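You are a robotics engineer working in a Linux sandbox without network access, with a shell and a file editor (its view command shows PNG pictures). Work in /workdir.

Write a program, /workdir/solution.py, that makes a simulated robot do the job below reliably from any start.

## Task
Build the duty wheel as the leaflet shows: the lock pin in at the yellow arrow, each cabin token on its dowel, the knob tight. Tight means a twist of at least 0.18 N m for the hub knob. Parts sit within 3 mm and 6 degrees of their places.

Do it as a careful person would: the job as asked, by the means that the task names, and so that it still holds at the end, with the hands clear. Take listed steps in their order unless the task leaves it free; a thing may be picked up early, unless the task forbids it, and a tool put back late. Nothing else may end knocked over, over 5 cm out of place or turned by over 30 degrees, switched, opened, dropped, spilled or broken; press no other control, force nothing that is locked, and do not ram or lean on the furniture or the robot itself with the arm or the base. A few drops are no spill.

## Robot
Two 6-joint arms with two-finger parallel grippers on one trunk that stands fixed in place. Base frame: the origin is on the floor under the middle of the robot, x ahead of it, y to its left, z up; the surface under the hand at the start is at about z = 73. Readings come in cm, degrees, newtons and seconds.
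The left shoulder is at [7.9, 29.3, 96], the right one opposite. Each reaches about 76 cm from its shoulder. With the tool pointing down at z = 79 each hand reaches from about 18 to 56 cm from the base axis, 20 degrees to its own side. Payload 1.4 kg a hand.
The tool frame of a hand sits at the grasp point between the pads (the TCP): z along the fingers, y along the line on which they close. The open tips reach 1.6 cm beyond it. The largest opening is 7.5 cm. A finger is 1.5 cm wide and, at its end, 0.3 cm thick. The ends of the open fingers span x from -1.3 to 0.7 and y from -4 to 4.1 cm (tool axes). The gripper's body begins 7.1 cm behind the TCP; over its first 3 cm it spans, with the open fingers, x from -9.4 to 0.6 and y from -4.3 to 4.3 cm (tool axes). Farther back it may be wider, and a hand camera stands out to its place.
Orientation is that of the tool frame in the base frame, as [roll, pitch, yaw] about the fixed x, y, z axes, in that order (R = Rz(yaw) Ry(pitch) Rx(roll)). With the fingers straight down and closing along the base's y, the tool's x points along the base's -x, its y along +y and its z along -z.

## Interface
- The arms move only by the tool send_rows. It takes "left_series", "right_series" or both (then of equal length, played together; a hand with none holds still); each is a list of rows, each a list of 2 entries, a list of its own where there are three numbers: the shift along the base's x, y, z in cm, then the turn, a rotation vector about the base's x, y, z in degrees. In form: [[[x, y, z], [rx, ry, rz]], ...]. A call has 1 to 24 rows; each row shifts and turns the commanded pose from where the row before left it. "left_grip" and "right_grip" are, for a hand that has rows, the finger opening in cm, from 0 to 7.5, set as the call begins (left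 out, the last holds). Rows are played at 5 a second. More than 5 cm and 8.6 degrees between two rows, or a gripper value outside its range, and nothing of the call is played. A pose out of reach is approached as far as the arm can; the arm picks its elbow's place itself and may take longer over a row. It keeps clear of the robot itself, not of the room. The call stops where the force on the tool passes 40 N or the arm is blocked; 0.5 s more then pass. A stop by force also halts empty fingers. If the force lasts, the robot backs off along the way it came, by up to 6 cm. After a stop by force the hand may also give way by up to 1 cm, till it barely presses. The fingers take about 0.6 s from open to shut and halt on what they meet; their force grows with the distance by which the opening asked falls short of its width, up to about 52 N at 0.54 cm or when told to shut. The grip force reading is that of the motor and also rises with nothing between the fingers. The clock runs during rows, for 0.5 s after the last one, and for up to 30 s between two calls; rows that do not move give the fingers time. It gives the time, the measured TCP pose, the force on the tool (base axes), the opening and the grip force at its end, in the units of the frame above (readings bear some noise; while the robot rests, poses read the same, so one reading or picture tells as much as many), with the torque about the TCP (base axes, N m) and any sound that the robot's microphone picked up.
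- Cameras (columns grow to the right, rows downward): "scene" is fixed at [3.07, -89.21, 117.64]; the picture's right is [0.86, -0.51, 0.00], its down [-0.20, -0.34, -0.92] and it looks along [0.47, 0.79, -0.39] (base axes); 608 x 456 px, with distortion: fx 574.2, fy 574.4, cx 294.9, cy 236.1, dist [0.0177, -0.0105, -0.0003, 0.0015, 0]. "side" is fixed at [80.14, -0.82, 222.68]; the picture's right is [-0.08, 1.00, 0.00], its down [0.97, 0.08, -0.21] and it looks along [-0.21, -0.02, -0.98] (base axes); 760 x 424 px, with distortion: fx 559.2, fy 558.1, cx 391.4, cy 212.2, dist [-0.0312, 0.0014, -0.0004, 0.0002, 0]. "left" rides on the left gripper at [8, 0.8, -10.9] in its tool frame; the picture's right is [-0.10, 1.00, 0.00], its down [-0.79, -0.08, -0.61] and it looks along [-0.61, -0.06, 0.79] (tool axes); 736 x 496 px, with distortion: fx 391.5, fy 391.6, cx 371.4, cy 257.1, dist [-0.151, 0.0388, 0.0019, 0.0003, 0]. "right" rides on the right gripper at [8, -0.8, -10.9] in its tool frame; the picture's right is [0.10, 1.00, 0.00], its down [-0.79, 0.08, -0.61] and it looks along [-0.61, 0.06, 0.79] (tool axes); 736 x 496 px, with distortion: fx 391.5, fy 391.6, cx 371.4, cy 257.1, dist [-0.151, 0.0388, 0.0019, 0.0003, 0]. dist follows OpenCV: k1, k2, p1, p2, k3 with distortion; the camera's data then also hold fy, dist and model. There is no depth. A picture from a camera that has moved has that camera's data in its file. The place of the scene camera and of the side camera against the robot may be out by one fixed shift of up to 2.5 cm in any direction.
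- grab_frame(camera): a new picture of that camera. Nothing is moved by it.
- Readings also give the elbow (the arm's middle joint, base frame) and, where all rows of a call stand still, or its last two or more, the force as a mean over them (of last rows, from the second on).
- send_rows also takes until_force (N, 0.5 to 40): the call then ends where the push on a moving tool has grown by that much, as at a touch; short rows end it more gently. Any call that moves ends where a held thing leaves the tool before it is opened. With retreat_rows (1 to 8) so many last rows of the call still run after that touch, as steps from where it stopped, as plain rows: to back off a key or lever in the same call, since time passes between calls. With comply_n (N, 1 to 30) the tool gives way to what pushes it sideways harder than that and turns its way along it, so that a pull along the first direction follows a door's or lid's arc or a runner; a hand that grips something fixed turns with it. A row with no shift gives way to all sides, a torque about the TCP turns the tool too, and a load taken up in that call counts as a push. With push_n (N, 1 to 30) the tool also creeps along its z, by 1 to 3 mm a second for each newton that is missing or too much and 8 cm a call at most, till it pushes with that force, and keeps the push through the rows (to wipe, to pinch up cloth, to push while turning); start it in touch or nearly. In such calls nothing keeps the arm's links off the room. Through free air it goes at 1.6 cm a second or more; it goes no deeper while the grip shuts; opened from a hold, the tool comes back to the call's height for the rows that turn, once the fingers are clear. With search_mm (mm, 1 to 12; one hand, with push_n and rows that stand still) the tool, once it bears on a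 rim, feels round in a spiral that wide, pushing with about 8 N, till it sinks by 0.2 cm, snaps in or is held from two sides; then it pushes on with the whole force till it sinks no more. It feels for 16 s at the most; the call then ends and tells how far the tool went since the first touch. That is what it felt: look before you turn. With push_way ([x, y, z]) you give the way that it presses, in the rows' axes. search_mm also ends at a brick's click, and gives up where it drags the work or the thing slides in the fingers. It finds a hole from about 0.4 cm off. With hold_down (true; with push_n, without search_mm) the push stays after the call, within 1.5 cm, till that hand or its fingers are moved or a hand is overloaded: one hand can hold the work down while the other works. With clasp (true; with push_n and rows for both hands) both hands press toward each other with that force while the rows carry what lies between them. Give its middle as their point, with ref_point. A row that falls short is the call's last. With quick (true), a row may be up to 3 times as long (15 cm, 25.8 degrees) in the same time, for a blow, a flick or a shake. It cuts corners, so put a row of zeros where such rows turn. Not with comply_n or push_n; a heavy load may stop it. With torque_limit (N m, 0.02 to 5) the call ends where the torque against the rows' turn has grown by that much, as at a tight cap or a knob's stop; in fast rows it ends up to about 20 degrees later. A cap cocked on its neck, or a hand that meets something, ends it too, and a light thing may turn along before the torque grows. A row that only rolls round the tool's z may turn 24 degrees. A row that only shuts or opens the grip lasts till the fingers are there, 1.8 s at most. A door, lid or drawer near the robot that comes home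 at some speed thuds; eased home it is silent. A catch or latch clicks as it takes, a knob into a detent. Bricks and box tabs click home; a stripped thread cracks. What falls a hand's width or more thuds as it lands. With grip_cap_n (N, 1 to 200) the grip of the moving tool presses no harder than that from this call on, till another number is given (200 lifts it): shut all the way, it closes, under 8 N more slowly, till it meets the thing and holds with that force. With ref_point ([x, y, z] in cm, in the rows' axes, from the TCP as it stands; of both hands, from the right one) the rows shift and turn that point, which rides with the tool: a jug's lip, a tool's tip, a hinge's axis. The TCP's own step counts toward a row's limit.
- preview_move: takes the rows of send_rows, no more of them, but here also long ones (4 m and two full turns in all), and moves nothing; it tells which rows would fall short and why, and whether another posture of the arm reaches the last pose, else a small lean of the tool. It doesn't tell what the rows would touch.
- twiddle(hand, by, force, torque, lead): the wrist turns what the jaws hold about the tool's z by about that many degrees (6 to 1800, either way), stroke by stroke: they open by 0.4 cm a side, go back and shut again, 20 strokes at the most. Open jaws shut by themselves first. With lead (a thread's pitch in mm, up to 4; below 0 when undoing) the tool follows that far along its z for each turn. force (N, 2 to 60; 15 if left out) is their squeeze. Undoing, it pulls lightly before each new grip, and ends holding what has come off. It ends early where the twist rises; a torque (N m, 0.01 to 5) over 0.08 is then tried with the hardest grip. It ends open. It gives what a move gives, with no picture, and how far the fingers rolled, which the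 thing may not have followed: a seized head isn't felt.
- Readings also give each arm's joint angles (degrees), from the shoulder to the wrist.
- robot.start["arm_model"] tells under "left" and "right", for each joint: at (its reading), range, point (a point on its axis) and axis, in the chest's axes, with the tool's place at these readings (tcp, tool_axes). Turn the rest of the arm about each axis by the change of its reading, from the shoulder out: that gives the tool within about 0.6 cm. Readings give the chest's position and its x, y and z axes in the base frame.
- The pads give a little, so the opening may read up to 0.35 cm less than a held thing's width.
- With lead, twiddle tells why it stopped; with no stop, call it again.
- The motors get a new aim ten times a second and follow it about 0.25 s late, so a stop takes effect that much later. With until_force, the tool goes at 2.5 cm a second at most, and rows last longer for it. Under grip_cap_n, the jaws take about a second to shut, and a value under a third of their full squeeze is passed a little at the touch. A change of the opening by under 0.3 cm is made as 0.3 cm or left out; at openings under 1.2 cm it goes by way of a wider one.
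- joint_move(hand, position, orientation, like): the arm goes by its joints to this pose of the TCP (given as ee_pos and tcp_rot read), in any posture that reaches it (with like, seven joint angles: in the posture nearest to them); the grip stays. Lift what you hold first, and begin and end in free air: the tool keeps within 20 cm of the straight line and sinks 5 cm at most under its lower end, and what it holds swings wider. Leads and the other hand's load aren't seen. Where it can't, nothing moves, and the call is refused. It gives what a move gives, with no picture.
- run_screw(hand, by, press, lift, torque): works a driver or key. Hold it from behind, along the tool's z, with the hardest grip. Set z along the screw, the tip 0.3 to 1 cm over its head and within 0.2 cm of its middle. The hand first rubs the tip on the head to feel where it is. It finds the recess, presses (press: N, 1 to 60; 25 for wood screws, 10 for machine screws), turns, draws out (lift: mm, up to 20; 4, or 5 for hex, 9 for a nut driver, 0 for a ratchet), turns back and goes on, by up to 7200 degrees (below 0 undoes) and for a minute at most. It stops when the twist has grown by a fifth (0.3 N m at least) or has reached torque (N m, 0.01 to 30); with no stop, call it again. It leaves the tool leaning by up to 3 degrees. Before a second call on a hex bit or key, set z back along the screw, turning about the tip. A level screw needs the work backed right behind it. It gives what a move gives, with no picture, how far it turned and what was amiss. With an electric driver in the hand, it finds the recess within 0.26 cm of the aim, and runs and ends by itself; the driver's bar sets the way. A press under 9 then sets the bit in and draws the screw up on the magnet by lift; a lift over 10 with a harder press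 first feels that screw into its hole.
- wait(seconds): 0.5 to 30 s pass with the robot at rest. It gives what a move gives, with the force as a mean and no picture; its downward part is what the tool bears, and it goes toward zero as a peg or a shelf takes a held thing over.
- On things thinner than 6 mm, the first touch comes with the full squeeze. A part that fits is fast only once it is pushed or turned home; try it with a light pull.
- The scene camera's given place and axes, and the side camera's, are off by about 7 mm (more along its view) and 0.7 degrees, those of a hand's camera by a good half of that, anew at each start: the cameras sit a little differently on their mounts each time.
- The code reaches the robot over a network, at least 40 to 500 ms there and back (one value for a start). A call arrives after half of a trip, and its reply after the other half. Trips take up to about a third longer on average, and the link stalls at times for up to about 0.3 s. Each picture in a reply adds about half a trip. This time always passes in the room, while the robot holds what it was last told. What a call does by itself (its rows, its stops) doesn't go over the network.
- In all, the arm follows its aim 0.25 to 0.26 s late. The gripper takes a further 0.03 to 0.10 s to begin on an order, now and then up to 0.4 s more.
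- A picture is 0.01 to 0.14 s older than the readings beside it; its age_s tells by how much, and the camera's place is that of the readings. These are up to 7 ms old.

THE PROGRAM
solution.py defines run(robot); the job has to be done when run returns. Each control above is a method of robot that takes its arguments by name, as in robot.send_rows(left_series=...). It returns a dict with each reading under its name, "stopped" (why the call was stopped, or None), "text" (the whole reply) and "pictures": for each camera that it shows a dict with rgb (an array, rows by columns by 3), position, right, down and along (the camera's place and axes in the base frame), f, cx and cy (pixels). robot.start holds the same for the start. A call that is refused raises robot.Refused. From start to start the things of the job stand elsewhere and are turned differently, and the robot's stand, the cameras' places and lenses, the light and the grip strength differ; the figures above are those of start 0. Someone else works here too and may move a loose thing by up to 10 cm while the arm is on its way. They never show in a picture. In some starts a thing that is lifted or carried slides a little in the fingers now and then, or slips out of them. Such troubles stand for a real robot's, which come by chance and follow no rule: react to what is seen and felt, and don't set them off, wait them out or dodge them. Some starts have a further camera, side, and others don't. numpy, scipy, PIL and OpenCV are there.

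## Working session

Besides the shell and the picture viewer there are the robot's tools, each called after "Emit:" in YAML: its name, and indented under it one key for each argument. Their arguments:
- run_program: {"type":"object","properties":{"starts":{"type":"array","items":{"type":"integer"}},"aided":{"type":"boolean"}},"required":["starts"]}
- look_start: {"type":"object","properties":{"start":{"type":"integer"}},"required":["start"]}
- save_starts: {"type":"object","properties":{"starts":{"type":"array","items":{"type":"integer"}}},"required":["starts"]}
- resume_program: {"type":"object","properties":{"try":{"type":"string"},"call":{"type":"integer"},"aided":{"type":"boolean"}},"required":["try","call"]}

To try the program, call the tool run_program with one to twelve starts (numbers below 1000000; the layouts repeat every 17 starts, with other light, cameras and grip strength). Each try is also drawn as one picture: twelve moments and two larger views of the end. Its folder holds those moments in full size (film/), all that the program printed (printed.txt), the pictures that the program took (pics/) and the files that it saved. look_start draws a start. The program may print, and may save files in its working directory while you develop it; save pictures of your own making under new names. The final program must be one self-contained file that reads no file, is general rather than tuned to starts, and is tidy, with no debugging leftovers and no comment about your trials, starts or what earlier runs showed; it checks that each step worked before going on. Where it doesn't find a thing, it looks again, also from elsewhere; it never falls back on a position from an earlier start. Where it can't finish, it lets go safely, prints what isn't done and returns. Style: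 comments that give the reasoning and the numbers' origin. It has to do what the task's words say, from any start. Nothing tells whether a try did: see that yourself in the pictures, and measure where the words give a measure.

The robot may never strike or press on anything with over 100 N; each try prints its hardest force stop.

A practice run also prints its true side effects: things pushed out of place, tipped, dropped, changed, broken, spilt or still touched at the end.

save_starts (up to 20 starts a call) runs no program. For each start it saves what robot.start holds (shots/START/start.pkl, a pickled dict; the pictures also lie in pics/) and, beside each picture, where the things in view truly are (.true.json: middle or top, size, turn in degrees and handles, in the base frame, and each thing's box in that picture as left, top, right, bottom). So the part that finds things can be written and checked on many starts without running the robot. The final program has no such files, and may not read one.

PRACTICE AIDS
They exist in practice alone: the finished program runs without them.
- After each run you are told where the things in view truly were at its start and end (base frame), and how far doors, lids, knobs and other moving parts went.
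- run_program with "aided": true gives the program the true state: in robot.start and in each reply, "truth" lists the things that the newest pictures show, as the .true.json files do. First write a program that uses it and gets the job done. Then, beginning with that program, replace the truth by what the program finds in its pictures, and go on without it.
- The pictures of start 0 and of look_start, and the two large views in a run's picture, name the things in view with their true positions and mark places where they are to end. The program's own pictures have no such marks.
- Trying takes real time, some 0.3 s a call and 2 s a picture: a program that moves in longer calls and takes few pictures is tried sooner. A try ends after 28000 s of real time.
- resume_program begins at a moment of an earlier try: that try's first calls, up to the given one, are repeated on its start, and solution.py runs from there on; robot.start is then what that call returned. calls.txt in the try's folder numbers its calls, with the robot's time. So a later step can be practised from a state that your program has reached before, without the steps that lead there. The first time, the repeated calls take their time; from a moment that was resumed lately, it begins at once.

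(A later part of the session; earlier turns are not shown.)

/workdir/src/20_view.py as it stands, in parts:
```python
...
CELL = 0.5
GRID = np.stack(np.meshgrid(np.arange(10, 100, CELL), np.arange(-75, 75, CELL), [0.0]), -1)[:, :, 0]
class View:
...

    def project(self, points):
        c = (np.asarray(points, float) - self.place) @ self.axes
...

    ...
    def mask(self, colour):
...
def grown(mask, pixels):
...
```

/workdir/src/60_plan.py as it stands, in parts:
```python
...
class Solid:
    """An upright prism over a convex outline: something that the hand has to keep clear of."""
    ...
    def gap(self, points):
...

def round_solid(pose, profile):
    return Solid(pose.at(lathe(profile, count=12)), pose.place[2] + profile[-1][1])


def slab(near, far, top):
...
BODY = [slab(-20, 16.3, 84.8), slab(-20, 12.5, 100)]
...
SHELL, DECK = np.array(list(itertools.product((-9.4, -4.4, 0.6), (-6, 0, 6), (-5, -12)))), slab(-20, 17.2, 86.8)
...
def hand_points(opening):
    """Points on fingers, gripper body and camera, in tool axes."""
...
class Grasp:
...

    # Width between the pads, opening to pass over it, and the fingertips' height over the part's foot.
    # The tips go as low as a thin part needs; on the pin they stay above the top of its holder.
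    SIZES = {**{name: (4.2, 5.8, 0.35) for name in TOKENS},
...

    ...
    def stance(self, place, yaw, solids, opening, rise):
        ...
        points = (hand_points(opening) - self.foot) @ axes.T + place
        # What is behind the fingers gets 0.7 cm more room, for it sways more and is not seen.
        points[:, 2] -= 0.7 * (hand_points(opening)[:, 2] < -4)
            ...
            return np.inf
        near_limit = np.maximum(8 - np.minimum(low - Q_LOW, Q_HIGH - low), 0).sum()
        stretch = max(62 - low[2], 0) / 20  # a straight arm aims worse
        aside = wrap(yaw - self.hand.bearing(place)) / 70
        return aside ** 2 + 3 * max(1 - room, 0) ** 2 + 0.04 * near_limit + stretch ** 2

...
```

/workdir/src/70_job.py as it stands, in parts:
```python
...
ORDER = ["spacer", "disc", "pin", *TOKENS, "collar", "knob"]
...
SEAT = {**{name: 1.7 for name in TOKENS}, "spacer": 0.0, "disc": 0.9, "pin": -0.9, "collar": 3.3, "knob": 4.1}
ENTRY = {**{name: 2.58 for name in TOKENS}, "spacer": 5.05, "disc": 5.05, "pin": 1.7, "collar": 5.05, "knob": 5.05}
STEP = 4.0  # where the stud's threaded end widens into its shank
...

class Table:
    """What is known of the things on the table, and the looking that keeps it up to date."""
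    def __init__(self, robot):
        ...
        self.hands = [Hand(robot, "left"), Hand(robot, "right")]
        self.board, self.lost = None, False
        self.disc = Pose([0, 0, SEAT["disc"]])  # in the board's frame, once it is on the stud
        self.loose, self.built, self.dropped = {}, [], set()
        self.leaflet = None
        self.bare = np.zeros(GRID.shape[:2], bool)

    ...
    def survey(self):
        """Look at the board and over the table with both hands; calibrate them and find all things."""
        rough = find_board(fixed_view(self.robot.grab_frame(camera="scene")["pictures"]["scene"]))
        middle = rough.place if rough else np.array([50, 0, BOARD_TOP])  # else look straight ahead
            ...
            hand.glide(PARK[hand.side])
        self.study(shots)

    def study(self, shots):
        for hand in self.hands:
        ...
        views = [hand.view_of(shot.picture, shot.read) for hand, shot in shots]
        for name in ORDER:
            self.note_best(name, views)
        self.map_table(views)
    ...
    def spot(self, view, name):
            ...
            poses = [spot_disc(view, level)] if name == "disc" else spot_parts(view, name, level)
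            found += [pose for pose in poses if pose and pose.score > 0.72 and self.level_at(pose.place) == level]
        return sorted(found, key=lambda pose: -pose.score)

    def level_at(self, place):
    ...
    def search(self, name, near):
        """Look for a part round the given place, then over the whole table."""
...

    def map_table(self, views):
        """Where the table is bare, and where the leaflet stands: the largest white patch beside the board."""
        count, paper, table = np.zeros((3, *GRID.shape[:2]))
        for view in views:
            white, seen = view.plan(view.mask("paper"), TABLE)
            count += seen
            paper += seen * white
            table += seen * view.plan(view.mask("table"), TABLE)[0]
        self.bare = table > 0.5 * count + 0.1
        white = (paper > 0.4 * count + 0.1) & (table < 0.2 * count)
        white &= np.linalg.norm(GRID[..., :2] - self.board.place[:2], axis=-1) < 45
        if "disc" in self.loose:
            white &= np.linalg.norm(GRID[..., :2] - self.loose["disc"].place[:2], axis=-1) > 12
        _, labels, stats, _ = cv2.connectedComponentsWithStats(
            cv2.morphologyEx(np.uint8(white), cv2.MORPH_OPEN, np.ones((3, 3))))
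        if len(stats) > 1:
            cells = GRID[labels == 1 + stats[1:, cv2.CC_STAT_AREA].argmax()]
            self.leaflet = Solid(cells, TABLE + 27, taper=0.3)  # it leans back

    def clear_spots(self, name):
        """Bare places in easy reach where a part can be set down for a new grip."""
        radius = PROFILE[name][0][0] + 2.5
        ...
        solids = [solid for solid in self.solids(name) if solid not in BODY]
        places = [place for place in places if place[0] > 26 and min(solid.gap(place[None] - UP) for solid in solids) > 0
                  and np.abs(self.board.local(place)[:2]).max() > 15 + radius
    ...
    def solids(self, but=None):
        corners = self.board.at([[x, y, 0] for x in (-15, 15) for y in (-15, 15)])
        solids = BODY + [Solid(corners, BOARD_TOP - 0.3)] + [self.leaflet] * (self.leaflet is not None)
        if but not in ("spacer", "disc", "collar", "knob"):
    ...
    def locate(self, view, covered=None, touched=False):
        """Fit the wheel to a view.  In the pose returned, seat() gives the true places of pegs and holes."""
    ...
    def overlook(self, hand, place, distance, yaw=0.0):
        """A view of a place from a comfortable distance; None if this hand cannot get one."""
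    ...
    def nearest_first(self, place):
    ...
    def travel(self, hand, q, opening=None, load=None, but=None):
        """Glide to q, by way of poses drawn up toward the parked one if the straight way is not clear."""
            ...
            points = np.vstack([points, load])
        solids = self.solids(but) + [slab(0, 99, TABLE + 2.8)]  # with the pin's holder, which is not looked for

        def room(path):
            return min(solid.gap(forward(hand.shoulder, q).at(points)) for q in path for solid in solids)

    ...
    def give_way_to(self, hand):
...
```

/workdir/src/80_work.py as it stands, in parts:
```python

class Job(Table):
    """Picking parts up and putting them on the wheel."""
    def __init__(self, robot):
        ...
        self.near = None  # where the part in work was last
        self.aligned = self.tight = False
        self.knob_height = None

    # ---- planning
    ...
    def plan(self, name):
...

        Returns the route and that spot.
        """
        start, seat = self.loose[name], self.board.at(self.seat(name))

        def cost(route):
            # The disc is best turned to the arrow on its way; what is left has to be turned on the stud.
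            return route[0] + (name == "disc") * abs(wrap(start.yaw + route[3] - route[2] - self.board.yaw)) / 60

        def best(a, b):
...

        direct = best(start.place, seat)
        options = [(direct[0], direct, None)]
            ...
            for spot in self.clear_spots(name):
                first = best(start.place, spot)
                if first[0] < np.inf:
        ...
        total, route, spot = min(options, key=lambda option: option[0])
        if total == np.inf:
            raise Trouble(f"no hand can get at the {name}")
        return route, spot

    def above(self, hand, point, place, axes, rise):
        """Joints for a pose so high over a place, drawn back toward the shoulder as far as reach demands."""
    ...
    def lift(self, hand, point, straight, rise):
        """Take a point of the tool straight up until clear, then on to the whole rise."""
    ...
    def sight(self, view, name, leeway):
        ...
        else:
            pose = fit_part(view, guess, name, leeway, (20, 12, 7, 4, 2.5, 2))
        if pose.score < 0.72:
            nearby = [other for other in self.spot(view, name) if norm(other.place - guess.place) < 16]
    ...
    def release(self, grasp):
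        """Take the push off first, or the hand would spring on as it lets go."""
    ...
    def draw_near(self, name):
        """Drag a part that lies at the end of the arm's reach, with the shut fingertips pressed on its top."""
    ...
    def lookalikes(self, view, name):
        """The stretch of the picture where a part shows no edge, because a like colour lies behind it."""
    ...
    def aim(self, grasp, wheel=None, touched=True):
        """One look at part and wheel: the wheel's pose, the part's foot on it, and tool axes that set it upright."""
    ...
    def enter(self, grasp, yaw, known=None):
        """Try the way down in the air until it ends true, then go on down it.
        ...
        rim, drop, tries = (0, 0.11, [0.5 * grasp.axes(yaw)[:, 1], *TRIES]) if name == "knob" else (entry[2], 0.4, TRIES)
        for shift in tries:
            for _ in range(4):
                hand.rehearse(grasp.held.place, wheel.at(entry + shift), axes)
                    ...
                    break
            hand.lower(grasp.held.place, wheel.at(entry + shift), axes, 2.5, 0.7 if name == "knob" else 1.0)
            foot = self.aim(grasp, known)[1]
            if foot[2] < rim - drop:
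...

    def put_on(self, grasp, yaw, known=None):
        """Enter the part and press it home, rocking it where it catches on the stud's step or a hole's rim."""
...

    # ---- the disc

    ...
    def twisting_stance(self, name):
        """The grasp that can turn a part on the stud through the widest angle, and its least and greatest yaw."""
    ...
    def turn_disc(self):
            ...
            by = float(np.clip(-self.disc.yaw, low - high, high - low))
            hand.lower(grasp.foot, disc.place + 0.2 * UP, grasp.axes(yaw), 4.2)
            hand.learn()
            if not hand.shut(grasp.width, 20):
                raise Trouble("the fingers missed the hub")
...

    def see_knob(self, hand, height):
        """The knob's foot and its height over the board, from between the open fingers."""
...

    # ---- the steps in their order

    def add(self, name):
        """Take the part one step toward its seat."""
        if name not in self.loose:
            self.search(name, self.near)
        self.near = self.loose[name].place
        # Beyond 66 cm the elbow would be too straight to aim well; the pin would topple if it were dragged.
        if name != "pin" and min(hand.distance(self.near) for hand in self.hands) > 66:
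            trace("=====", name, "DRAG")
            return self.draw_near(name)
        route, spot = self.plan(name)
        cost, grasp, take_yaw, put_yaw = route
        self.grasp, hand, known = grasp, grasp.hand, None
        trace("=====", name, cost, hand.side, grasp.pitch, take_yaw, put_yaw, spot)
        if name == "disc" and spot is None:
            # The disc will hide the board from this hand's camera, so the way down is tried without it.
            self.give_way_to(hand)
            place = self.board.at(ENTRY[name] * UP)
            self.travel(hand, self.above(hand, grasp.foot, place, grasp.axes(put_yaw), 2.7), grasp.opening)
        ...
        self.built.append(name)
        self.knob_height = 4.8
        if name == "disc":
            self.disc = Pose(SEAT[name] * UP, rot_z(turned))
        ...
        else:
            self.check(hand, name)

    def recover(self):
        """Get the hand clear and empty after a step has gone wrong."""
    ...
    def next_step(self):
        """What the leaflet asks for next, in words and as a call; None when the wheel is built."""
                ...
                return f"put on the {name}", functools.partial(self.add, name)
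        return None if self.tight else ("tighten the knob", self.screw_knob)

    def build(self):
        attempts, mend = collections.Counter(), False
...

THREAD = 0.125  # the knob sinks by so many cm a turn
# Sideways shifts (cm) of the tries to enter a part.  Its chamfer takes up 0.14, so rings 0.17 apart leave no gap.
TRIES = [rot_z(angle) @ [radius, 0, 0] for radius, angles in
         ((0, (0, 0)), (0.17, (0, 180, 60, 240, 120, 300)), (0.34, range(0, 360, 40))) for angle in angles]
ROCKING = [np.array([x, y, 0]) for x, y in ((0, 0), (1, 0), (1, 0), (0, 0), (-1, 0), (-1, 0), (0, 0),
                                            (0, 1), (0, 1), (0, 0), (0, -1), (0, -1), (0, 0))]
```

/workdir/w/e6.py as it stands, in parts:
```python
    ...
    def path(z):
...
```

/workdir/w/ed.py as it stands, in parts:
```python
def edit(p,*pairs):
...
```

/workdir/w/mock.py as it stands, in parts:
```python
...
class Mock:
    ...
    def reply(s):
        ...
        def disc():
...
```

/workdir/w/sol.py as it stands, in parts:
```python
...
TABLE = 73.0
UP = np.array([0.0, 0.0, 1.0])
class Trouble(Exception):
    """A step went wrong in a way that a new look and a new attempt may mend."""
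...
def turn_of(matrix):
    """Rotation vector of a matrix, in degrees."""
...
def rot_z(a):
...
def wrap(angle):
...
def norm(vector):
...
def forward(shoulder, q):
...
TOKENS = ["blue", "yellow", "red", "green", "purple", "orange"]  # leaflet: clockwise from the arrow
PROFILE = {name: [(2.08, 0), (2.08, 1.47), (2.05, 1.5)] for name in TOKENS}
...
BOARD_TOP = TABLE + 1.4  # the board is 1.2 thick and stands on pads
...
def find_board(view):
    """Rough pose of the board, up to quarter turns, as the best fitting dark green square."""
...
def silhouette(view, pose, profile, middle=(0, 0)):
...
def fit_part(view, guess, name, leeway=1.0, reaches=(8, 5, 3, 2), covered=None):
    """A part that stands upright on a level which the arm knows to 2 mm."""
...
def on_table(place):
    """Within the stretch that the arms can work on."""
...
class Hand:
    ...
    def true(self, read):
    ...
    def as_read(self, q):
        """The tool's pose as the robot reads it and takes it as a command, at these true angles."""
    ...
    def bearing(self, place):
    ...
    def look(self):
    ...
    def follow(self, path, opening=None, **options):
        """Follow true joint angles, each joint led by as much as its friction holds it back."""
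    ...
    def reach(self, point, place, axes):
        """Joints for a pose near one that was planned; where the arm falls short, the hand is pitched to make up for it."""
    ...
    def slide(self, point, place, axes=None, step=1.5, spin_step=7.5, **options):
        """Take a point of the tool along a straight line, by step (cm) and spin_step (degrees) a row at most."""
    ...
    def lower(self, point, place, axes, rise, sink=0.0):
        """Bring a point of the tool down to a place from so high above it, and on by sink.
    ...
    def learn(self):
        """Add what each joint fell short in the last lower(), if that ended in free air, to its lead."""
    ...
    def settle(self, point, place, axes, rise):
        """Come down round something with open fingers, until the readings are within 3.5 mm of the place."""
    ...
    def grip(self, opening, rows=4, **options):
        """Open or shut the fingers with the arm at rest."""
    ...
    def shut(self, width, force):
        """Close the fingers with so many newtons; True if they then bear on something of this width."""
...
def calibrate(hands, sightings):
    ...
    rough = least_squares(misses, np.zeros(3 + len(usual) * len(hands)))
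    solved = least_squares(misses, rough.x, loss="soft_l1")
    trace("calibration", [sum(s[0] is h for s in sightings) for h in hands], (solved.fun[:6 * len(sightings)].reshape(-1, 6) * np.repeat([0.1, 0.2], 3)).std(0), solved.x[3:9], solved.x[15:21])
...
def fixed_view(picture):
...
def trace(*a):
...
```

```bash
cd /workdir && for n in 35 44 46 47; do echo == $n; grep -h -e "screw " runs/028_start$n/trace.txt | tail -1;  grep -h -e TWIST -e stroke runs/028_start$n/trace.txt | tail -14 | sed 's/stroke .* F/stroke F/' | cut -c1-130; done
```

```text
== 35
[382 748s] screw left 25 -100.49 39.51
[420 839s]    stroke F [-6.8, 3.5, -0.5] T [-0.02, -0.21, 0.06] 6.70
[424 848s]    TWIST [-0.14, 0.18, 0.07] lag [-0.17  0.95  0.87] 26.60
[430 862s]    stroke F [-6.3, 2.9, 0.0] T [0.02, -0.15, 0.08] 6.60
[434 871s]    TWIST [-0.24, 0.18, 0.09] lag [-0.72  0.12  1.06] 27.00
[440 884s]    stroke F [-4.2, 1.7, -0.4] T [0.04, 0.05, 0.06] 5.40
[444 894s]    TWIST [-0.08, -0.02, 0.05] lag [0.38 0.28 0.69] 26.70
[450 907s]    stroke F [-6.1, 1.5, -1.0] T [0.04, -0.06, 0.06] 8.90
[454 917s]    TWIST [-0.15, 0.16, 0.14] lag [-0.23  0.56  1.06] 26.00
[460 930s]    stroke F [-3.1, 0.6, 0.0] T [0.05, -0.02, 0.14] 6.00
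[464 940s]    TWIST [-0.01, 0.01, 0.41] lag [0.08 0.33 2.71] 28.40
[465 942s]    TWIST [0.01, -0.05, 0.24] lag [0.12 0.38 1.52] 27.00
[471 956s]    stroke F [-3.8, 0.4, 0.2] T [0.02, 0.03, 0.15] 9.00
[475 965s]    TWIST [0.01, -0.03, 0.69] lag [-0.15  0.86  3.85] 27.20
[476 968s]    TWIST [0.02, -0.06, 0.44] lag [-0.1   0.37  2.64] 28.40
== 44
[336 608s] screw left 20 -99.02 40.98
[383 726s]    stroke F [-4.9, 2.4, -0.2] T [0.04, 0.06, 0.1] 7.80
[388 740s]    stroke F [-4.4, 2.3, -0.1] T [-0.02, 0.03, 0.08] 5.30
[394 754s]    stroke F [-5.7, 1.8, 0.0] T [0.06, 0.04, 0.07] 8.40
[400 769s]    stroke F [-5.4, 2.2, 0.3] T [0.05, 0.07, 0.06] 8.00
[406 784s]    stroke F [-6.4, 2.5, -0.2] T [0.07, 0.01, 0.05] 8.80
[411 797s]    stroke F [-4.0, 0.8, 1.3] T [0.05, 0.05, 0.04] 6.40
[415 807s]    TWIST [-0.11, 0.11, 0.05] lag [-0.39  0.42  0.75] 26.70
[421 820s]    stroke F [-6.1, 2.5, -0.7] T [0.06, 0.03, 0.06] 6.00
[425 829s]    TWIST [0.0, -0.03, 0.08] lag [-0.06  0.2   0.57] 26.40
[431 842s]    stroke F [-5.0, 2.5, 0.2] T [0.03, -0.02, 0.08] 8.60
[435 851s]    TWIST [-0.15, 0.04, 0.09] lag [-0.32  0.33  0.98] 25.50
[441 865s]    stroke F [-4.4, 1.5, 0.3] T [0.03, -0.05, 0.2] 6.60
[445 874s]    TWIST [-0.03, -0.06, 0.25] lag [-0.07  0.04  1.8 ] 26.10
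[446 876s]    TWIST [0.01, -0.11, 0.52] lag [-0.15  0.85  3.09] 24.10
== 46
[301 578s] screw left 20 -104.82 35.18
[349 704s]    stroke F [-5.5, 3.6, -0.1] T [0.07, 0.0, 0.05] 10.00
[355 720s]    stroke F [-5.3, 3.0, 0.8] T [0.1, 0.07, 0.04] 10.00
[360 735s]    stroke F [-4.3, 2.4, -0.7] T [0.06, 0.04, 0.08] 10.10
[366 751s]    stroke F [-4.8, 3.5, 0.6] T [0.08, 0.15, 0.06] 10.50
[372 766s]    stroke F [-5.4, 1.9, 1.4] T [0.02, 0.07, 0.08] 6.90
[378 782s]    stroke F [-3.2, 1.3, 0.2] T [0.0, 0.03, 0.07] 10.60
[382 792s]    TWIST [-0.1, 0.06, 0.1] lag [-0.11  0.57  0.67] 24.60
[387 805s]    stroke F [-5.5, 1.8, 0.3] T [0.04, 0.02, 0.1] 7.60
[391 814s]    TWIST [-0.08, 0.08, 0.06] lag [-0.3   0.3   0.64] 24.00
[396 827s]    stroke F [-5.0, 3.3, -0.4] T [0.0, -0.09, 0.04] 7.50
[400 837s]    TWIST [-0.11, 0.19, 0.16] lag [-0.11  0.76  1.04] 24.60
[406 850s]    stroke F [-4.9, 2.9, -0.2] T [-0.01, -0.02, 0.16] 4.90
[410 861s]    TWIST [0.01, -0.06, 0.3] lag [-0.25 -0.11  1.82] 25.60
[411 863s]    TWIST [-0.07, 0.0, 0.36] lag [0.02 0.62 2.28] 24.10
== 47
[336 695s] screw right 20 -42.39 97.61
[380 815s]    stroke F [-4.8, -3.4, 0.4] T [-0.01, 0.05, 0.04] 6.50
[385 830s]    stroke F [-4.3, -3.6, 0.0] T [-0.02, 0.04, 0.05] 7.20
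[390 845s]    stroke F [-5.2, -3.1, 0.5] T [-0.04, 0.06, 0.1] 8.90
[395 860s]    stroke F [-4.4, -3.1, 0.5] T [-0.03, 0.06, 0.07] 8.30
[401 875s]    stroke F [-4.1, -2.7, 0.1] T [-0.01, 0.03, 0.05] 6.20
[406 890s]    stroke F [-5.7, -2.9, -0.2] T [0.02, 0.09, 0.08] 7.80
[410 900s]    TWIST [-0.05, -0.02, 0.09] lag [0.06 0.33 0.48] 27.70
[416 914s]    stroke F [-4.8, -2.4, -0.6] T [-0.05, 0.08, 0.06] 7.60
[420 925s]    TWIST [-0.07, 0.01, 0.11] lag [-0.2   0.59  0.35] 29.50
[426 939s]    stroke F [-4.5, -3.2, 0.0] T [-0.01, 0.08, 0.09] 8.20
[430 949s]    TWIST [-0.03, -0.03, 0.06] lag [-0.05  0.31  0.56] 27.80
[436 963s]    stroke F [-4.7, -2.6, -0.5] T [-0.05, 0.05, 0.07] 6.60
[440 974s]    TWIST [-0.07, -0.02, 0.24] lag [-0.25  0.56  1.61] 27.90
[441 976s]    TWIST [0.11, 0.0, 0.38] lag [-0.25  0.76  2.19] 28.40
```

```bash
cd /workdir && for n in 34 35 36 39 42 44 45 46 47 48 49 50; do echo == $n; grep -h -e TROUBLE runs/028_start$n/trace.txt | awk '{k=$0; sub(/^\[[^]]*\] TROUBLE /,"",k); if(!(k in s)){s[k]=1; print "   " $0}}' | cut -c1-110; done; awk '/put_blue1/,/put_yellow1/' runs/028_start50/trace.txt | cut -c1-170 | head -60
```

```text
== 34
   [134 245s] TROUBLE the fingers missed the hub
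   [174 315s] TROUBLE the blue is not where it was
   [383 723s] TROUBLE the collar does not go home
   [488 934s] TROUBLE the knob did not stay in its place
   [541 1036s] TROUBLE the board is not where it was
== 35
   [380 744s] TROUBLE the knob was lost from sight
== 36
   [336 616s] TROUBLE the knob was lost from sight
   [444 847s] TROUBLE the knob did not stay in its place
   [461 878s] TROUBLE the knob is not where it was
   [487 929s] TROUBLE the board is not where it was
== 39
   [50 89s] TROUBLE no hand can get at the spacer
== 42
   [275 495s] TROUBLE no hand can get at the orange
== 44
== 45
   [119 225s] TROUBLE no hand can get at the pin
== 46
== 47
== 48
   [50 94s] TROUBLE no hand can get at the spacer
== 49
   [164 292s] TROUBLE the yellow is not where it was
   [260 467s] TROUBLE the orange is not where it was
   [264 473s] TROUBLE no hand can get at the orange
== 50
   [174 324s] TROUBLE no hand can get at the yellow
[141 259s] CHECKPOINT put_blue1
[141 259s] ===== blue 0.96 left 15 -5.53 -89.51 None
[144 267s] far [52.75 24.79 72.3 ] 1.00
[146 270s] near [52.7  25.12 72.37] 1.00 miss [-0.23  0.36  0.05] J3 82
[148 274s] near [52.66 25.12 72.36] 0.99 miss [ 0.07 -0.04  0.05] J3 82
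[149 276s] grip 4.07 36.10
[152 282s]   held [-0.1   0.03 -0.02] up [-1.06  0.67] 0.99 96
[152 282s]   at [0.36 0.14 3.62] lean 1.61 wheel [ 37.3  -16.51  74.44] 0.54 0.95 227 F [-3.0, 4.4, -0.5] J3 60
[154 286s]   held [-0.1   0.03 -0.02] up [-1.06  0.67] 1.00 96
[154 286s]   at [-0.18 -0.09  1.62] lean 0.28 wheel [ 37.53 -16.35  74.41] 0.43 0.93 216 F [-0.4, -0.3, 1.8] J3 63
[156 290s]   held [-0.1   0.03 -0.02] up [-1.06  0.67] 1.00 96
[156 290s]   at [-0.06  0.26  0.84] lean 3.74 wheel [ 37.58 -16.41  74.53] 3.91 0.91 210 F [0.1, -0.4, 4.1] J3 65
[156 290s] MISSED
[158 294s]   held [-0.1   0.03 -0.02] up [-1.06  0.67] 1.00 96
[158 294s]   at [-0.03  0.04  1.58] lean 0.13 wheel [ 37.54 -16.41  74.47] 0.49 0.94 219 F [0.4, -0.6, 1.3] J3 63
[160 299s]   held [-0.1   0.03 -0.02] up [-1.06  0.67] 1.00 96
[160 299s]   at [0.01 0.02 0.64] lean 3.78 wheel [ 37.57 -16.44  74.58] 4.13 0.92 211 F [-0.6, 0.4, 2.0] J3 65
[160 299s] MISSED
[162 302s]   held [-0.1   0.03 -0.02] up [-1.06  0.67] 1.00 96
[162 302s]   at [-0.02  0.13  1.66] lean 0.24 wheel [ 37.52 -16.36  74.43] 0.43 0.93 218 F [-0.5, -0.3, 0.7] J3 64
[164 307s]   held [-0.1   0.03 -0.02] up [-1.06  0.67] 1.00 96
[164 307s]   at [0.01 0.37 0.84] lean 4.03 wheel [ 37.57 -16.44  74.54] 4.09 0.92 215 F [-0.6, -0.1, 5.6] J3 65
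[164 307s] MISSED
[166 311s]   held [-0.1   0.03 -0.02] up [-1.06  0.67] 1.00 96
[166 311s]   at [0.08 0.05 1.59] lean 0.16 wheel [ 37.53 -16.37  74.43] 0.40 0.93 216 F [0.2, 0.4, 1.4] J3 63
[168 315s]   held [-0.1   0.03 -0.02] up [-1.06  0.67] 1.00 96
[168 315s]   at [-0.07 -0.26  1.52] lean 0.23 wheel [ 37.54 -16.38  74.45] 0.43 0.94 216 F [-0.1, -0.5, -0.5] J3 62
[170 319s]   held [-0.1   0.03 -0.02] up [-1.06  0.67] 1.00 96
[170 319s]   at [ 0.04 -0.04 -0.  ] lean 0.20 wheel [ 37.5  -16.4   74.44] 0.45 0.94 211 F [-0.1, -0.6, 0.9] J3 64
[174 324s] done blue [-0.02 -0.01 -0.03] 1.00 1.00 ray [-0.05 -0.57 -0.82]
[174 324s] CHECKPOINT put_yellow1
```

```bash
cd /workdir && cat > /tmp/ed1.py <<'E'
import sys; sys.path.insert(0,'w')
from ed import edit
edit('src/60_plan.py',
('''def round_solid(pose, profile):''','''def clearance(points, solids):
    return min(solid.gap(points) for solid in solids)


def round_solid(pose, profile):'''),
(('''        # What is behind the fingers gets 0.7''','''        near_limit ='''),
'''        # What is behind the fingers should have 0.7 cm more room, for it sways more and is not seen.
        swayed = points - np.outer(hand_points(opening)[:, 2] < -4, 0.7 * UP)
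        room = clearance(swayed, solids)
        if swayed[:, 2].min() < TABLE - 0.3 or room < 0.1 and clearance(points, solids) < 0.1:
            return np.inf
        if DECK.gap(self.hand.as_read(low).at(SHELL)) < 0:
            return np.inf
        sight = np.linspace(place + self.height * UP, place + axes @ (self.hand.lens.place - self.foot), 12)
        screened = clearance(sight[2:], solids) < 0
'''),
('''3 * max(1 - room, 0) ** 2 + 0.04 * near_limit + stretch ** 2''','''3 * max(1 - room, 0) ** 2 + 0.04 * near_limit + stretch ** 2 + screened'''),
('''on the pin they stay above the top of its holder.''','''on the pin they stay above its holder, in or beside which it stands.'''),
)
edit('src/20_view.py',
('''    def project(self, points):''','''    def screened(self, mask):
        """The same view, with more of it hidden."""
        other = copy.copy(self)
        other.hidden = np.maximum(self.hidden, mask)
        return other

    def project(self, points):'''))
edit('src/70_job.py',
('''        self.leaflet = None
        self.bare''','''        self.standing = []  # the leaflet and whatever else is no part of the wheel
        self.bare'''),
('''        self.board, self.lost = None, False
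''','''        self.board, self.surveyed, self.lost = None, False, False
'''),
('''        rough = find_board(fixed_view(''','''        rough = self.board or find_board(fixed_view('''),
('''        self.study(shots)
''','''        self.study(shots)
        self.surveyed = True
'''),
('''            found += [pose for pose in poses if pose and pose.score > 0.72 and self.level_at(pose.place) == level]
''','''            found += [pose for pose in poses if pose and pose.score > 0.72 and self.level_at(pose.place) == level
                      and abs(pose.place[2] - level) < 0.9 and norm(self.board.local(pose.place)[:2]) > 2.5]
'''),
(('''    def map_table(self, views):''','''    def clear_spots'''),
'''    def map_table(self, views):
        """Note where the table is bare, and what else stands on it."""
        count, paper, table = np.zeros((3, *GRID.shape[:2]))
        for view in views:
            white, seen = view.plan(view.mask("paper"), TABLE)
            count += seen
            paper += seen * white
            table += seen * view.plan(view.mask("table"), TABLE)[0]
        self.bare = table > 0.5 * count + 0.1
        other = ~self.bare & (count > 0) & (np.abs(self.board.local(GRID)[..., :2]).max(-1) > 16)
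        for name, pose in self.loose.items():
            other &= np.linalg.norm(pose.local(GRID)[..., :2], axis=-1) > (PROFILE[name][0][0] + 1.5) * (name != "pin")
        near = np.linalg.norm(self.board.local(GRID)[..., :2], axis=-1) < 45
        # The leaflet is the largest white patch; it is 27 cm high and leans back.
        white = patches(other & near & (paper > 0.4 * count + 0.1) & (table < 0.2 * count), 3)
        self.standing = [Solid(cells, TABLE + 27, taper=0.3) for cells in white[:1]]
        # The pin's holder is 6 x 5 cm and 3.2 high; seen aslant it covers up to three times its foot.
        self.standing += [Solid(cells, TABLE + 3.2) for cells in patches(other, 7)
                          if 15 < len(cells) * CELL ** 2 < 100 and on_table(cells.mean(0))]

'''),
('''solids = BODY + [Solid(corners, BOARD_TOP - 0.3)] + [self.leaflet] * (self.leaflet is not None)''','''solids = BODY + self.standing + [Solid(corners, BOARD_TOP - 0.3)]'''),
('''if place[0] > 26 and min(solid.gap(place[None] - UP) for solid in solids) > 0''','''if place[0] > 26 and clearance(place[None] - UP, solids) > 0'''),
('''[slab(0, 99, TABLE + 2.8)]  # with the pin's holder, which is not looked for''','''[slab(0, 99, TABLE + 2.8)]  # any loose part may have been moved into the way'''),
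('''min(solid.gap(forward(hand.shoulder, q).at(points)) for q in path for solid in solids)''','''min(clearance(forward(hand.shoulder, q).at(points), solids) for q in path)'''),
('''class Table:''','''def patches(mask, least):
    """The cells of each patch of a table map that is at least so many cells wide, the largest first."""
    count, labels = cv2.connectedComponents(cv2.morphologyEx(np.uint8(mask), cv2.MORPH_OPEN, np.ones((least, least))))
    return sorted((GRID[labels == label] for label in range(1, count)), key=len, reverse=True)


class Table:'''),
)
edit('src/80_work.py',
('''        Returns the route and that spot.
        """
        start, seat = self.loose[name], self.board.at(self.seat(name))
''','''        Returns the route and that spot, or None if there is no way.
        """
        part, seat = self.loose[name], self.board.at(self.seat(name))
        start = np.r_[part.place[:2], self.level_at(part.place)]
'''),
('''abs(wrap(start.yaw + route[3]''','''abs(wrap(part.yaw + route[3]'''),
('''best(start.place, seat)''','''best(start, seat)'''),
('''best(start.place, spot)''','''best(start, spot)'''),
('''        if total == np.inf:
            raise Trouble(f"no hand can get at the {name}")
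        return route, spot
''','''        return (route, spot) if total < np.inf else None
'''),
('''            pose = fit_part(view, guess, name, leeway, (20, 12, 7, 4, 2.5, 2))
''','''            nearer = [silhouette(view, pose, PROFILE[other]) for other, pose in self.loose.items()
                      if other != "disc" and norm(pose.place - view.place) < norm(guess.place - view.place)]
            clear = view.screened(grown(sum(nearer, np.zeros_like(view.hidden)), 6))
            pose = max((fit_part(clear, guess, name, leeway, (20, 12, 7, 4, 2.5, 2)[skip:]) for skip in range(3)),
                       key=lambda pose: pose.score + 0.3 * pose.share)
'''),
('''            hand.lower(grasp.held.place, wheel.at(entry + shift), axes, 2.5, 0.7 if name == "knob" else 1.0)
''','''            hand.lower(grasp.held.place, wheel.at(entry + shift), axes, 2.5, sink)
'''),
('''        for shift in tries:
''','''        # A part for the stud is taken past its step in the same go, while the hand still runs true.
        sink = 0.7 if name == "knob" else entry[2] - STEP + 0.4 if entry[2] > STEP else 1.0
        for shift in tries:
'''),
(('''    def put_on(self, grasp''','''    # ---- the disc'''),
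'''    def press_home(self, grasp, wheel, height, axes, known):
        """Take an entered part on down, rocking it where it catches; True once it is on its seat."""
        hand, name = grasp.hand, grasp.name
        middle, last, rocks = self.seat(name) * [1, 1, 0], np.inf, 0
        while height > SEAT[name] + 0.3:
            if height < last - 0.25:
                goal = max(height - (1.2 if height > STEP - 0.3 else 4), SEAT[name] - 0.4)
                hand.slide(grasp.held.place, wheel.at(middle + goal * UP), axes, step=0.7)
            elif rocks < 3:
                rocks += 1
                trace("ROCK")
                # Pressed down, the arm pushes outward too, so the rocking is centred a little inward.
                way = rot_z(hand.bearing(wheel.place))
                place = wheel.at(middle + (height - 0.9) * UP) - way @ [0.15 * rocks, 0, 0]
                hand.follow([hand.reach(grasp.held.place, place + 0.3 * way @ step, axes) for step in ROCKING])
            else:
                return False
            last = height
            height = self.aim(grasp, known)[1][2]
        return True

    def put_on(self, grasp, yaw, known=None):
        """Enter the part and press it home; where it stays stuck, draw it off and begin anew."""
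        hand, name = grasp.hand, grasp.name
        for _ in range(4):
            wheel, height, axes = self.enter(grasp, yaw, known)
            if name == "knob" or self.press_home(grasp, wheel, height, axes, known):
                turned = wrap((hand.pose * grasp.held).yaw - wheel.yaw)
                self.release(grasp)
                return turned
            self.lift(hand, grasp.held.place, BOARD_TOP + ENTRY[name] + 0.5 - (hand.pose * grasp.held).place[2], 0)
        raise Trouble(f"the {name} does not go home")

    def seated(self, view, name):
        """The wheel's pose, and the height of the part's foot if the view shows it on its peg."""
        wheel, seat = self.locate(view), self.seat(name)
        if name == "knob":
            seat[2] = self.knob_height
        part = fit_part(view, wheel * Pose(seat), name, 0.07, (10, 6, 4, 2.5, 2), self.lookalikes(view, name))
        keep(f"done {part.score:.2f}", view, part)
        foot = wheel.local(part.place)
        trace("done", name, foot - seat, foot[2], part.score, part.share)
        return wheel, foot[2] if part.score > 0.45 and (np.abs(foot - seat) < 0.3).all() else None

    def in_place(self, name, view=None):
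        """Whether a part is seen on its peg, in the view given or in one of three taken from elsewhere."""
        hand, place = self.nearest_first(self.board.place)[0], self.board.at(self.seat(name))
        others = (self.overlook(hand, place, 24, yaw) for yaw in (0, 50, -50))
        return any(seen and self.seated(seen, name)[1] is not None for seen in itertools.chain([view], others))

    def check(self, name, view):
        if not self.in_place(name, view):
            self.built.remove(name)
            self.dropped.add(name)
            self.near = self.board.at(self.seat(name))
            raise Trouble(f"the {name} did not stay in its place")

'''),
('''            hand.lower(grasp.foot, disc.place + 0.2 * UP, grasp.axes(yaw), 4.2)
            hand.learn()
''','''            hand.settle(grasp.foot, disc.place + 0.2 * UP, grasp.axes(yaw), 4.2)
'''),
(('''    def see_knob(self''','''    # ---- the steps in their order'''),
'''    def see_knob(self, hand):
        """Where the knob's foot is.  Its height is reckoned from the turns, and corrected where it shows."""
        wheel, height = self.seated(hand.look(), "knob")
        if height is not None:
            self.knob_height += 0.7 * (height - self.knob_height)
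        return wheel.at(self.knob_height * UP)

    def screw_knob(self):
        """Run the knob down its thread stroke by stroke, then tighten it.

        The grip serves as a slip clutch.  At 8 N it lets go at some 0.15 N m, far too little to turn the board along.
        """
        grasp, low, high = self.twisting_stance("knob")
        self.grasp, hand = grasp, grasp.hand
        stroke, middle = min(high - low, 180), (low + high) / 2
        point = grasp.foot - 0.25 * grasp.axes(0).T @ UP  # a little higher than for carrying, well clear of the hub
        first, sink = grasp.axes(middle + stroke / 2), THREAD * stroke / 360 * UP
        trace("screw", hand.side, grasp.pitch, low, high)
        self.give_way_to(hand)
        self.travel(hand, self.above(hand, point, self.board.at(KNOB_ON * UP), first, 4.5), 5.4, but="knob")
        hand.settle(point, self.see_knob(hand), first, 3.2)
        # What the hand misses by at the start of a stroke, and how far the knob seems to move in the
        # course of one: that is the error left in the arm's calibration, and the stroke follows it.
        lead, drift = np.zeros(3), np.zeros(3)
        for count in range(int(9 * 360 / stroke)):  # the knob needs 5.6 turns
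            place = self.see_knob(hand)
            miss = place - hand.pose.at(point)
            trace("   miss", miss, "board", self.board.place, self.board.yaw)
            lead += 0.7 * miss * (count > 0)
            if norm(miss * [1, 1, 0.6]) > 0.55:
                self.lift(hand, point, 1.5, 0)
                hand.settle(point, place, first, 3.2)
            if not hand.shut(grasp.width, 8):
                raise Trouble("the fingers missed the knob")
            hand.twist(point, place, first, -stroke, drift - sink)
            trace("   stroke", drift, hand.pose.at(point) - place, "F", hand.reply[hand.side + "_ft_force"], "T", hand.reply[hand.side + "_wrist_torque"], hand.reply[hand.side + "_grasp_force"])
            hand.grip(5.4, 2)
            self.knob_height = max(self.knob_height - sink[2], SEAT["knob"])
            if count < 2:
                drift = (self.see_knob(hand) - place) * [1, 1, 0]
            if self.knob_height > SEAT["knob"] + 0.05 and count * stroke < 6 * 360:
                hand.twist(point, place + drift, rot_z(-stroke) @ first, stroke, lead - drift - sink)
                continue
            for to, shift in ((grasp.axes(middle + 20), drift / 2), (first, lead - sink)):
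                start = hand.pose
                hand.twist(point, start.at(point), start.axes, turn_of(to @ start.axes.T)[2], place + shift - start.at(point))
                if to is not first and self.tighten(grasp, point, place + shift, to):
                    return self.release(grasp)
        raise Trouble("the knob does not come tight")

    def tighten(self, grasp, point, place, axes):
        """Turn on in short steps with a firm grip; True if the twist then shows that the knob is tight.

        A seated knob's twist rises by 0.02 N m a degree, and at 0.6 the board would turn along.  Up to
        0.12 of the reading is the joints' friction, so it has to pass 0.33 for the 0.18 that is asked.
        """
        hand, twist = grasp.hand, 0.0
        if not hand.shut(grasp.width, 36):
            raise Trouble("the fingers missed the knob")
        for turned in range(0, 42, 6):
            hand.twist(point, place, rot_z(-turned) @ axes, -6, step=2.5)
            twist = max(twist, hand.reply[hand.side + "_wrist_torque"][2])
            trace("   TWIST", hand.reply[hand.side + "_wrist_torque"], "lag", turn_of(hand.pose.axes @ (rot_z(-turned - 6) @ axes).T), hand.reply[hand.side + "_grasp_force"])
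            if twist > 0.38 or turned >= 12 and twist < 0.17:
                break
        self.tight = twist > 0.33
        if self.tight:
            print(f"The knob was tightened to a reading of {twist:.2f} N m.")
        else:
            hand.grip(None, 2)
            hand.grip(5.4, 3)
        return self.tight

'''),
(('''        if name not in self.loose:
            self.search''','''        cost, grasp, take_yaw'''),
'''        if name not in self.loose:
            if name in self.dropped and name != "disc" and self.in_place(name):
                return self.built.append(name)
            self.search(name, self.near)
        self.near = self.loose[name].place
        # Beyond 66 cm the elbow would be too straight to aim well.  The pin would topple if it were dragged.
        distance = min(hand.distance(self.near) for hand in self.hands) * (name not in ("pin", "disc"))
        plan = self.plan(name) if distance < 66 else None
        if plan is None:
            trace("=====", name, "DRAG")
            if distance < 52:
                raise Trouble(f"no hand can get at the {name}")
            return self.draw_near(name)
        route, spot = plan
'''),
('''        self.knob_height = 4.8
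''',''),
('''            self.check(hand, name)

    def recover''','''            self.check(name, hand.look())

    def audit(self):
        """A last look at what lies open, in case a hand has brushed it since."""
        hand = self.nearest_first(self.board.place)[0]
        view = self.overlook(hand, self.board.place, 28)
        for name in ("pin", *TOKENS, "knob"):
            self.check(name, view)
        self.audited = True

    def recover'''),
('''        self.aligned = self.tight = False
        self.knob_height = None
''','''        self.aligned = self.tight = self.audited = False
        self.knob_height = KNOB_ON
'''),
('''        for name in ORDER:
            if name == "pin" and name not in self.built''','''        if not self.surveyed:
            return "find the board and the parts", self.survey
        for name in ORDER:
            if name == "pin" and name not in self.built'''),
('''        return None if self.tight else ("tighten the knob", self.screw_knob)
''','''        if not self.tight:
            return "tighten the knob", self.screw_knob
        return None if self.audited else ("look the wheel over", self.audit)
'''),
(('''    def build(self):''',None),
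'''    def attempt(self, action):
        """Run a step; False if it went wrong."""
        try:
            action()
            return True
        except (Trouble, self.robot.Refused) as trouble:
            trace("TROUBLE", trouble)
            print(f"Trouble: {trouble}.")
            return False

    def build(self):
        attempts = collections.Counter()
        while step := self.next_step():
            words, action = step
            attempts[words] += 1
            if attempts[words] > 9:
                return
            self.grasp = None
            checkpoint(self, f"{words.split()[0]}_{words.split()[-1]}{attempts[words]}")
            if not self.attempt(action) and not any(self.attempt(self.recover) for _ in range(3)):
                return

    def finish(self):
        """Leave the hands empty and clear of the table, and tell what is not done."""
        for hand in self.hands:
            if self.grasp and self.grasp.held and self.grasp.hand is hand:
                self.attempt(functools.partial(self.release, self.grasp))
            self.attempt(functools.partial(self.park, hand))
        missing = [f"the {name} is not on" for name in ORDER if name not in self.built]
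        missing += ["the knob is not tight"] * (not self.tight)
        print("Not done: " + ", ".join(missing) + "." if missing else "The duty wheel is built.")


def run(robot):
    job = Job(robot)
    job.build()
    job.finish()
'''),
('''class Job(Table):''','''THREAD = 0.125  # the knob sinks by so many cm a turn
KNOB_ON = 4.8  # its foot's height over the board when it has only been set on the stud
# Sideways shifts (cm) of the tries to enter a part.  Its chamfer takes up 0.14, so rings 0.17 apart leave no gap.
TRIES = [rot_z(angle) @ [radius, 0, 0] for radius, angles in
         ((0, (0, 0)), (0.17, (0, 180, 60, 240, 120, 300)), (0.34, range(0, 360, 40))) for angle in angles]
ROCKING = [np.array([x, y, 0]) for x, y in ((0, 0), (0, 1), (0, 1), (0, 0), (0, -1), (0, -1), (0, 0),
                                            (1, 0), (1, 0), (0, 0), (-1, 0), (-1, 0), (0, 0))]


class Job(Table):'''),
)
E
python /tmp/ed1.py && cat > w/e4.py <<'E'


@guarded
def run(robot):
    job=Job(robot); job.build(); job.finish()
    trace('FINISHED' if job.audited else 'GIVE UP')
E
bash w/build.sh w/e4.py && python w/t38.py 34 35 36 39 42 44 45 46 47 48 49 50 2>&1 | grep -v "^   " 
```

```text
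== 34 13s board [-0.02 -0.06] 0.1 [[3, 3], [6, 7], [6, 7]] [0.07 0.11 0.08 0.2  0.12 0.1 ] [ 0.37 -0.38  0.44 -0.95 -0.72  1.72] [ 0.21 -0.7   0.12  0.18 -1.01  3.28]
== 35 10s board [-0.08  0.02] -0.2 [[3, 3], [10, 7], [10, 7]] [0.09 0.13 0.08 0.21 0.12 0.14] [-0.17 -0.8   0.02  1.63  0.53  2.3 ] [ 0.31 -0.68 -0.29  1.44 -0.71  2.88]
== 36 11s board [-0.03  0.08] 0.1 [[3, 3], [10, 8], [10, 8]] [0.09 0.13 0.09 0.22 0.13 0.13] [-0.7  -1.04 -0.03  0.45  2.88 -1.43] [-0.57 -0.77  0.57  1.74  1.79  0.57]
== 39 18s board [-0.07 -0.2 ] 0.1 [[3, 3], [3, 8], [10, 8]] [0.09 0.12 0.1  0.27 0.14 0.16] [-1.13 -0.58 -0.08  3.78  2.65 -0.29] [-0.2  -1.1  -0.18  3.4   1.35  2.47]
== 42 11s board [-0.01 -0.05] -0.5 [[3, 3], [10, 8], [10, 8]] [0.12 0.2  0.46 0.43 0.34 0.2 ] [ 0.28 -0.96 -0.16  3.71 -1.15  0.01] [ 0.26 -0.35 -0.88  5.59 -1.24  0.12]
== 44 11s board [-0.01 -0.15] -0.1 [[3, 3], [11, 7], [11, 7]] [0.09 0.12 0.13 0.23 0.13 0.16] [ 0.02 -0.7   0.03  2.57 -0.53  0.49] [ 0.28 -0.62  0.11  0.73 -0.87 -0.26]
== 45 10s board [ 0.   -0.04] 0.2 [[3, 3], [9, 10], [9, 10]] [0.12 0.14 0.14 0.28 0.13 0.17] [-0.08 -1.45 -1.08  5.99 -0.2   1.75] [ 0.43 -0.52 -0.86 -1.24 -0.46 -1.44]
== 46 12s board [-0.02 -0.04] 0.4 [[3, 3], [10, 8], [10, 8]] [0.06 0.14 0.08 0.34 0.13 0.19] [ 0.18 -0.5  -0.35  0.17 -0.43 -3.71] [-0.08 -1.2   0.33 -0.    0.75  0.71]
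== 47 10s board [-0.02 -0.12] 0.4 [[3, 3], [10, 8], [10, 8]] [0.13 0.11 0.1  0.31 0.11 0.17] [ 0.4  -0.09 -0.05 -0.61 -0.89 -0.32] [ 0.15 -0.54 -0.4   0.23 -0.21  1.11]
== 48 10s board [ 0.06 -0.04] 0.3 [[3, 3], [9, 9], [10, 9]] [0.08 0.15 0.09 0.23 0.12 0.16] [ 0.86 -0.52 -0.37 -1.59 -2.48  0.6 ] [-0.27 -0.77 -0.18 -2.48  1.74  1.52]
== 49 11s board [-0.02 -0.03] 0.3 [[3, 3], [8, 10], [8, 10]] [0.11 0.12 0.09 0.3  0.12 0.16] [-0.1   0.14 -2.29 -4.42  1.9   0.46] [-0.44 -1.01  0.2   2.69  0.81 -0.02]
== 50 10s board [ 0.12 -0.02] -0.1 [[3, 3], [8, 9], [8, 9]] [0.07 0.1  0.09 0.33 0.12 0.27] [-0.09 -0.14  0.01 -2.16  1.48 -2.48] [ 0.5  -0.85  0.2   0.62 -1.11  0.05]
[-0.14  0.14 -0.07] [0.27 0.35 0.08]
```

```bash
cd /workdir && python - <<'E'
import sys; sys.path.insert(0,'w')
from ed import edit
edit('src/80_work.py',('("pin", *TOKENS, "knob")','("pin", *TOKENS)'))
edit('src/50_calibrate.py',('loss="soft_l1")','loss="cauchy", f_scale=2)  # now and then a sighting is far out'))
E
bash w/build.sh w/e4.py && python w/t38.py 34 35 36 39 42 44 45 46 47 48 49 50 2>&1 | grep -v "^   " | cut -c1-140
cat > w/t41.py <<'E'
import sys,time; sys.path.insert(0,'/workdir/w')
from sol import *
from truth import truth
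for n in map(int,sys.argv[1:]):
    job=restore(Job,None,f'/tmp/state_{n}.pkl'); out=[]; t=time.time()
    for name in ORDER:
        d=min(h.distance(job.loose[name].place) for h in job.hands)
        if d>66 and name not in('pin','disc'):
            p=job.loose[name]; h=job.nearest_first(p.place)[0]; p.place-=rot_z(h.bearing(p.place))@[6.5,0,0]; out.append('drag')
        pl=job.plan(name)
        if pl and pl[1] is not None:
            out.append(f"{name[:3]}:{pl[0][1].hand.side[0]}{pl[0][1].pitch}({pl[0][0]:.1f})>"); job.loose[name]=Pose(pl[1]); pl=job.plan(name)
        out.append(f"{name[:3]}:{pl[0][1].hand.side[0]}{pl[0][1].pitch}({pl[0][0]:.1f})" if pl else name+':NONE')
        del job.loose[name]; job.built.append(name)
    print(n,len(job.standing),' '.join(out),'%.0fs'%(time.time()-t),flush=True)
E
python w/t41.py 34 35 36 39 42 44 45 46 47 48 49 50
```

```text
== 34 12s board [-0.02 -0.06] 0.1 [[3, 3], [6, 7], [6, 7]] [0.07 0.11 0.08 0.2  0.12 0.1 ] [ 0.36 -0.39  0.43 -0.93 -0.72  1.73] [ 0.23 -0.7
== 35 10s board [-0.08  0.02] -0.2 [[3, 3], [10, 7], [10, 7]] [0.09 0.13 0.08 0.21 0.12 0.14] [-0.19 -0.8   0.02  1.64  0.54  2.32] [ 0.31 -
== 36 11s board [-0.03  0.08] 0.1 [[3, 3], [10, 7], [10, 8]] [0.09 0.13 0.09 0.22 0.13 0.13] [-0.7  -1.05 -0.07  0.49  2.89 -1.41] [-0.57 -0
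== 39 18s board [ 0.01 -0.28] -0.1 [[3, 3], [3, 8], [4, 8]] [0.07 0.11 0.1  0.28 0.12 0.09] [-1.33 -0.38  0.59  2.79  2.72 -0.2 ] [-0.32 -1.
== 42 12s board [-0.02 -0.07] -0.5 [[3, 3], [10, 8], [10, 8]] [0.1  0.22 0.48 0.44 0.35 0.2 ] [ 0.27 -0.66 -0.36  3.61 -1.13 -0.07] [ 0.28 -
== 44 11s board [-0.01 -0.15] -0.1 [[3, 3], [11, 7], [11, 7]] [0.09 0.12 0.13 0.23 0.13 0.16] [ 0.02 -0.7   0.03  2.57 -0.52  0.5 ] [ 0.29 -
== 45 11s board [ 0.   -0.05] 0.2 [[3, 3], [9, 10], [9, 10]] [0.11 0.14 0.14 0.28 0.13 0.17] [-0.06 -1.33 -1.13  5.9  -0.19  1.77] [ 0.44 -0
== 46 11s board [-0.02 -0.04] 0.4 [[3, 3], [10, 8], [10, 8]] [0.06 0.14 0.08 0.34 0.13 0.19] [ 0.19 -0.49 -0.38  0.16 -0.44 -3.72] [-0.08 -1
== 47 10s board [-0.   -0.13] 0.3 [[3, 3], [10, 8], [10, 8]] [0.14 0.1  0.1  0.31 0.11 0.17] [ 0.44 -0.07 -0.01 -0.7  -0.87 -0.38] [ 0.11 -0
== 48 10s board [ 0.05 -0.04] 0.2 [[3, 3], [10, 9], [10, 9]] [0.08 0.15 0.09 0.23 0.13 0.16] [ 0.86 -0.54 -0.4  -1.55 -2.48  0.59] [-0.26 -0
== 49 10s board [-0.02 -0.03] 0.3 [[3, 3], [8, 10], [8, 10]] [0.11 0.12 0.09 0.3  0.12 0.16] [-0.1   0.15 -2.33 -4.39  1.9   0.48] [-0.42 -1
== 50 9s board [ 0.12 -0.01] -0.1 [[3, 3], [8, 9], [8, 9]] [0.07 0.1  0.09 0.34 0.12 0.28] [-0.11 -0.19  0.   -2.08  1.49 -2.44] [ 0.52 -0.8
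[-0.13  0.14 -0.07] [0.27 0.36 0.08]
34 2 drag spa:l47(2.4) dis:r30(1.5) pin:r47(1.6) blu:r50(2.2) yel:r40(1.8) red:l40(2.0) gre:r20(0.9) pur:l35(1.7) ora:r44(1.9) col:l47(1.6) kno:l47(1.6) 4s
35 2 drag spa:l35(2.0) dis:r30(1.5) pin:r44(1.5) blu:l-15(0.5)> blu:r35(1.5) yel:l30(1.3) red:l15(0.8) gre:l8(0.5) pur:l35(1.5) ora:l30(1.3) col:l20(0.7) kno:l20(0.8) 9s
36 2 spa:l30(1.8) dis:r15(0.6) pin:r35(1.6) blu:r25(1.1) yel:l40(1.7) red:r44(1.9) gre:r8(0.5) pur:l25(1.1) ora:l40(1.7) col:l35(1.2) kno:l30(1.2) 4s
39 2 spa:l47(2.5) dis:r35(1.7) pin:r47(1.6) blu:l30(1.5) yel:l20(1.0) red:l8(0.7) gre:l0(0.3) pur:l15(0.8) ora:l20(1.0) col:l15(0.5) kno:l35(1.2) 4s
42 3 spa:l20(1.5) dis:r15(0.9) pin:r40(1.3) blu:l-15(0.5)> blu:r20(1.0) yel:l30(1.3) red:l15(1.0) gre:l8(0.7) pur:l15(0.8) ora:l30(1.3) col:l40(1.3) kno:l25(0.9) 11s
44 2 spa:l15(1.7) dis:r30(1.6) pin:r44(1.5) blu:l35(1.7) yel:l25(1.2) red:l8(0.8) gre:l0(0.4) pur:l8(0.8) ora:l25(1.2) col:l20(0.7) kno:l30(1.1) 4s
45 2 spa:r30(1.8) dis:r30(1.1) pin:r60(6.8)> pin:r50(1.7) blu:r50(2.1) yel:r47(2.0) red:r50(2.1) gre:l25(1.1) pur:l30(1.3) ora:l44(1.9) col:r30(1.0) kno:l40(1.4) 10s
46 2 spa:l25(1.8) dis:r20(0.7) pin:r30(1.4) blu:l20(0.9) yel:l30(1.3) red:l30(1.9) gre:l20(0.9) pur:l8(0.5) ora:l8(0.9) col:l20(0.7) kno:l20(0.7) 4s
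47 3 spa:l30(1.8) dis:r20(1.3) pin:r57(2.3) blu:r25(1.1) yel:l40(1.7) red:l25(1.1) gre:l15(0.8) pur:l20(1.1) ora:l35(1.6) col:r-15(3.2) kno:l30(1.1) 4s
48 2 spa:l35(2.0) dis:r20(1.2) pin:r44(1.5) blu:r50(2.3) yel:l44(1.8) red:l30(1.3) gre:r15(0.9) pur:l25(1.1) ora:l40(1.7) col:r20(0.7) kno:l35(1.2) 4s
49 3 spa:r0(1.5) dis:r0(1.4) pin:r47(1.6) blu:r15(0.8) yel:l50(2.5) red:l35(1.7) gre:r25(1.1) pur:l35(1.5) ora:l50(2.1) col:r30(1.1) kno:l44(1.5) 4s
50 2 spa:r47(4.1) dis:r0(0.7) pin:r35(1.4) blu:l15(1.0) yel:l15(0.9) red:r30(1.4) gre:r8(0.5) pur:l40(1.7) ora:r20(1.0) col:r20(0.7) kno:l40(1.5) 5s
```

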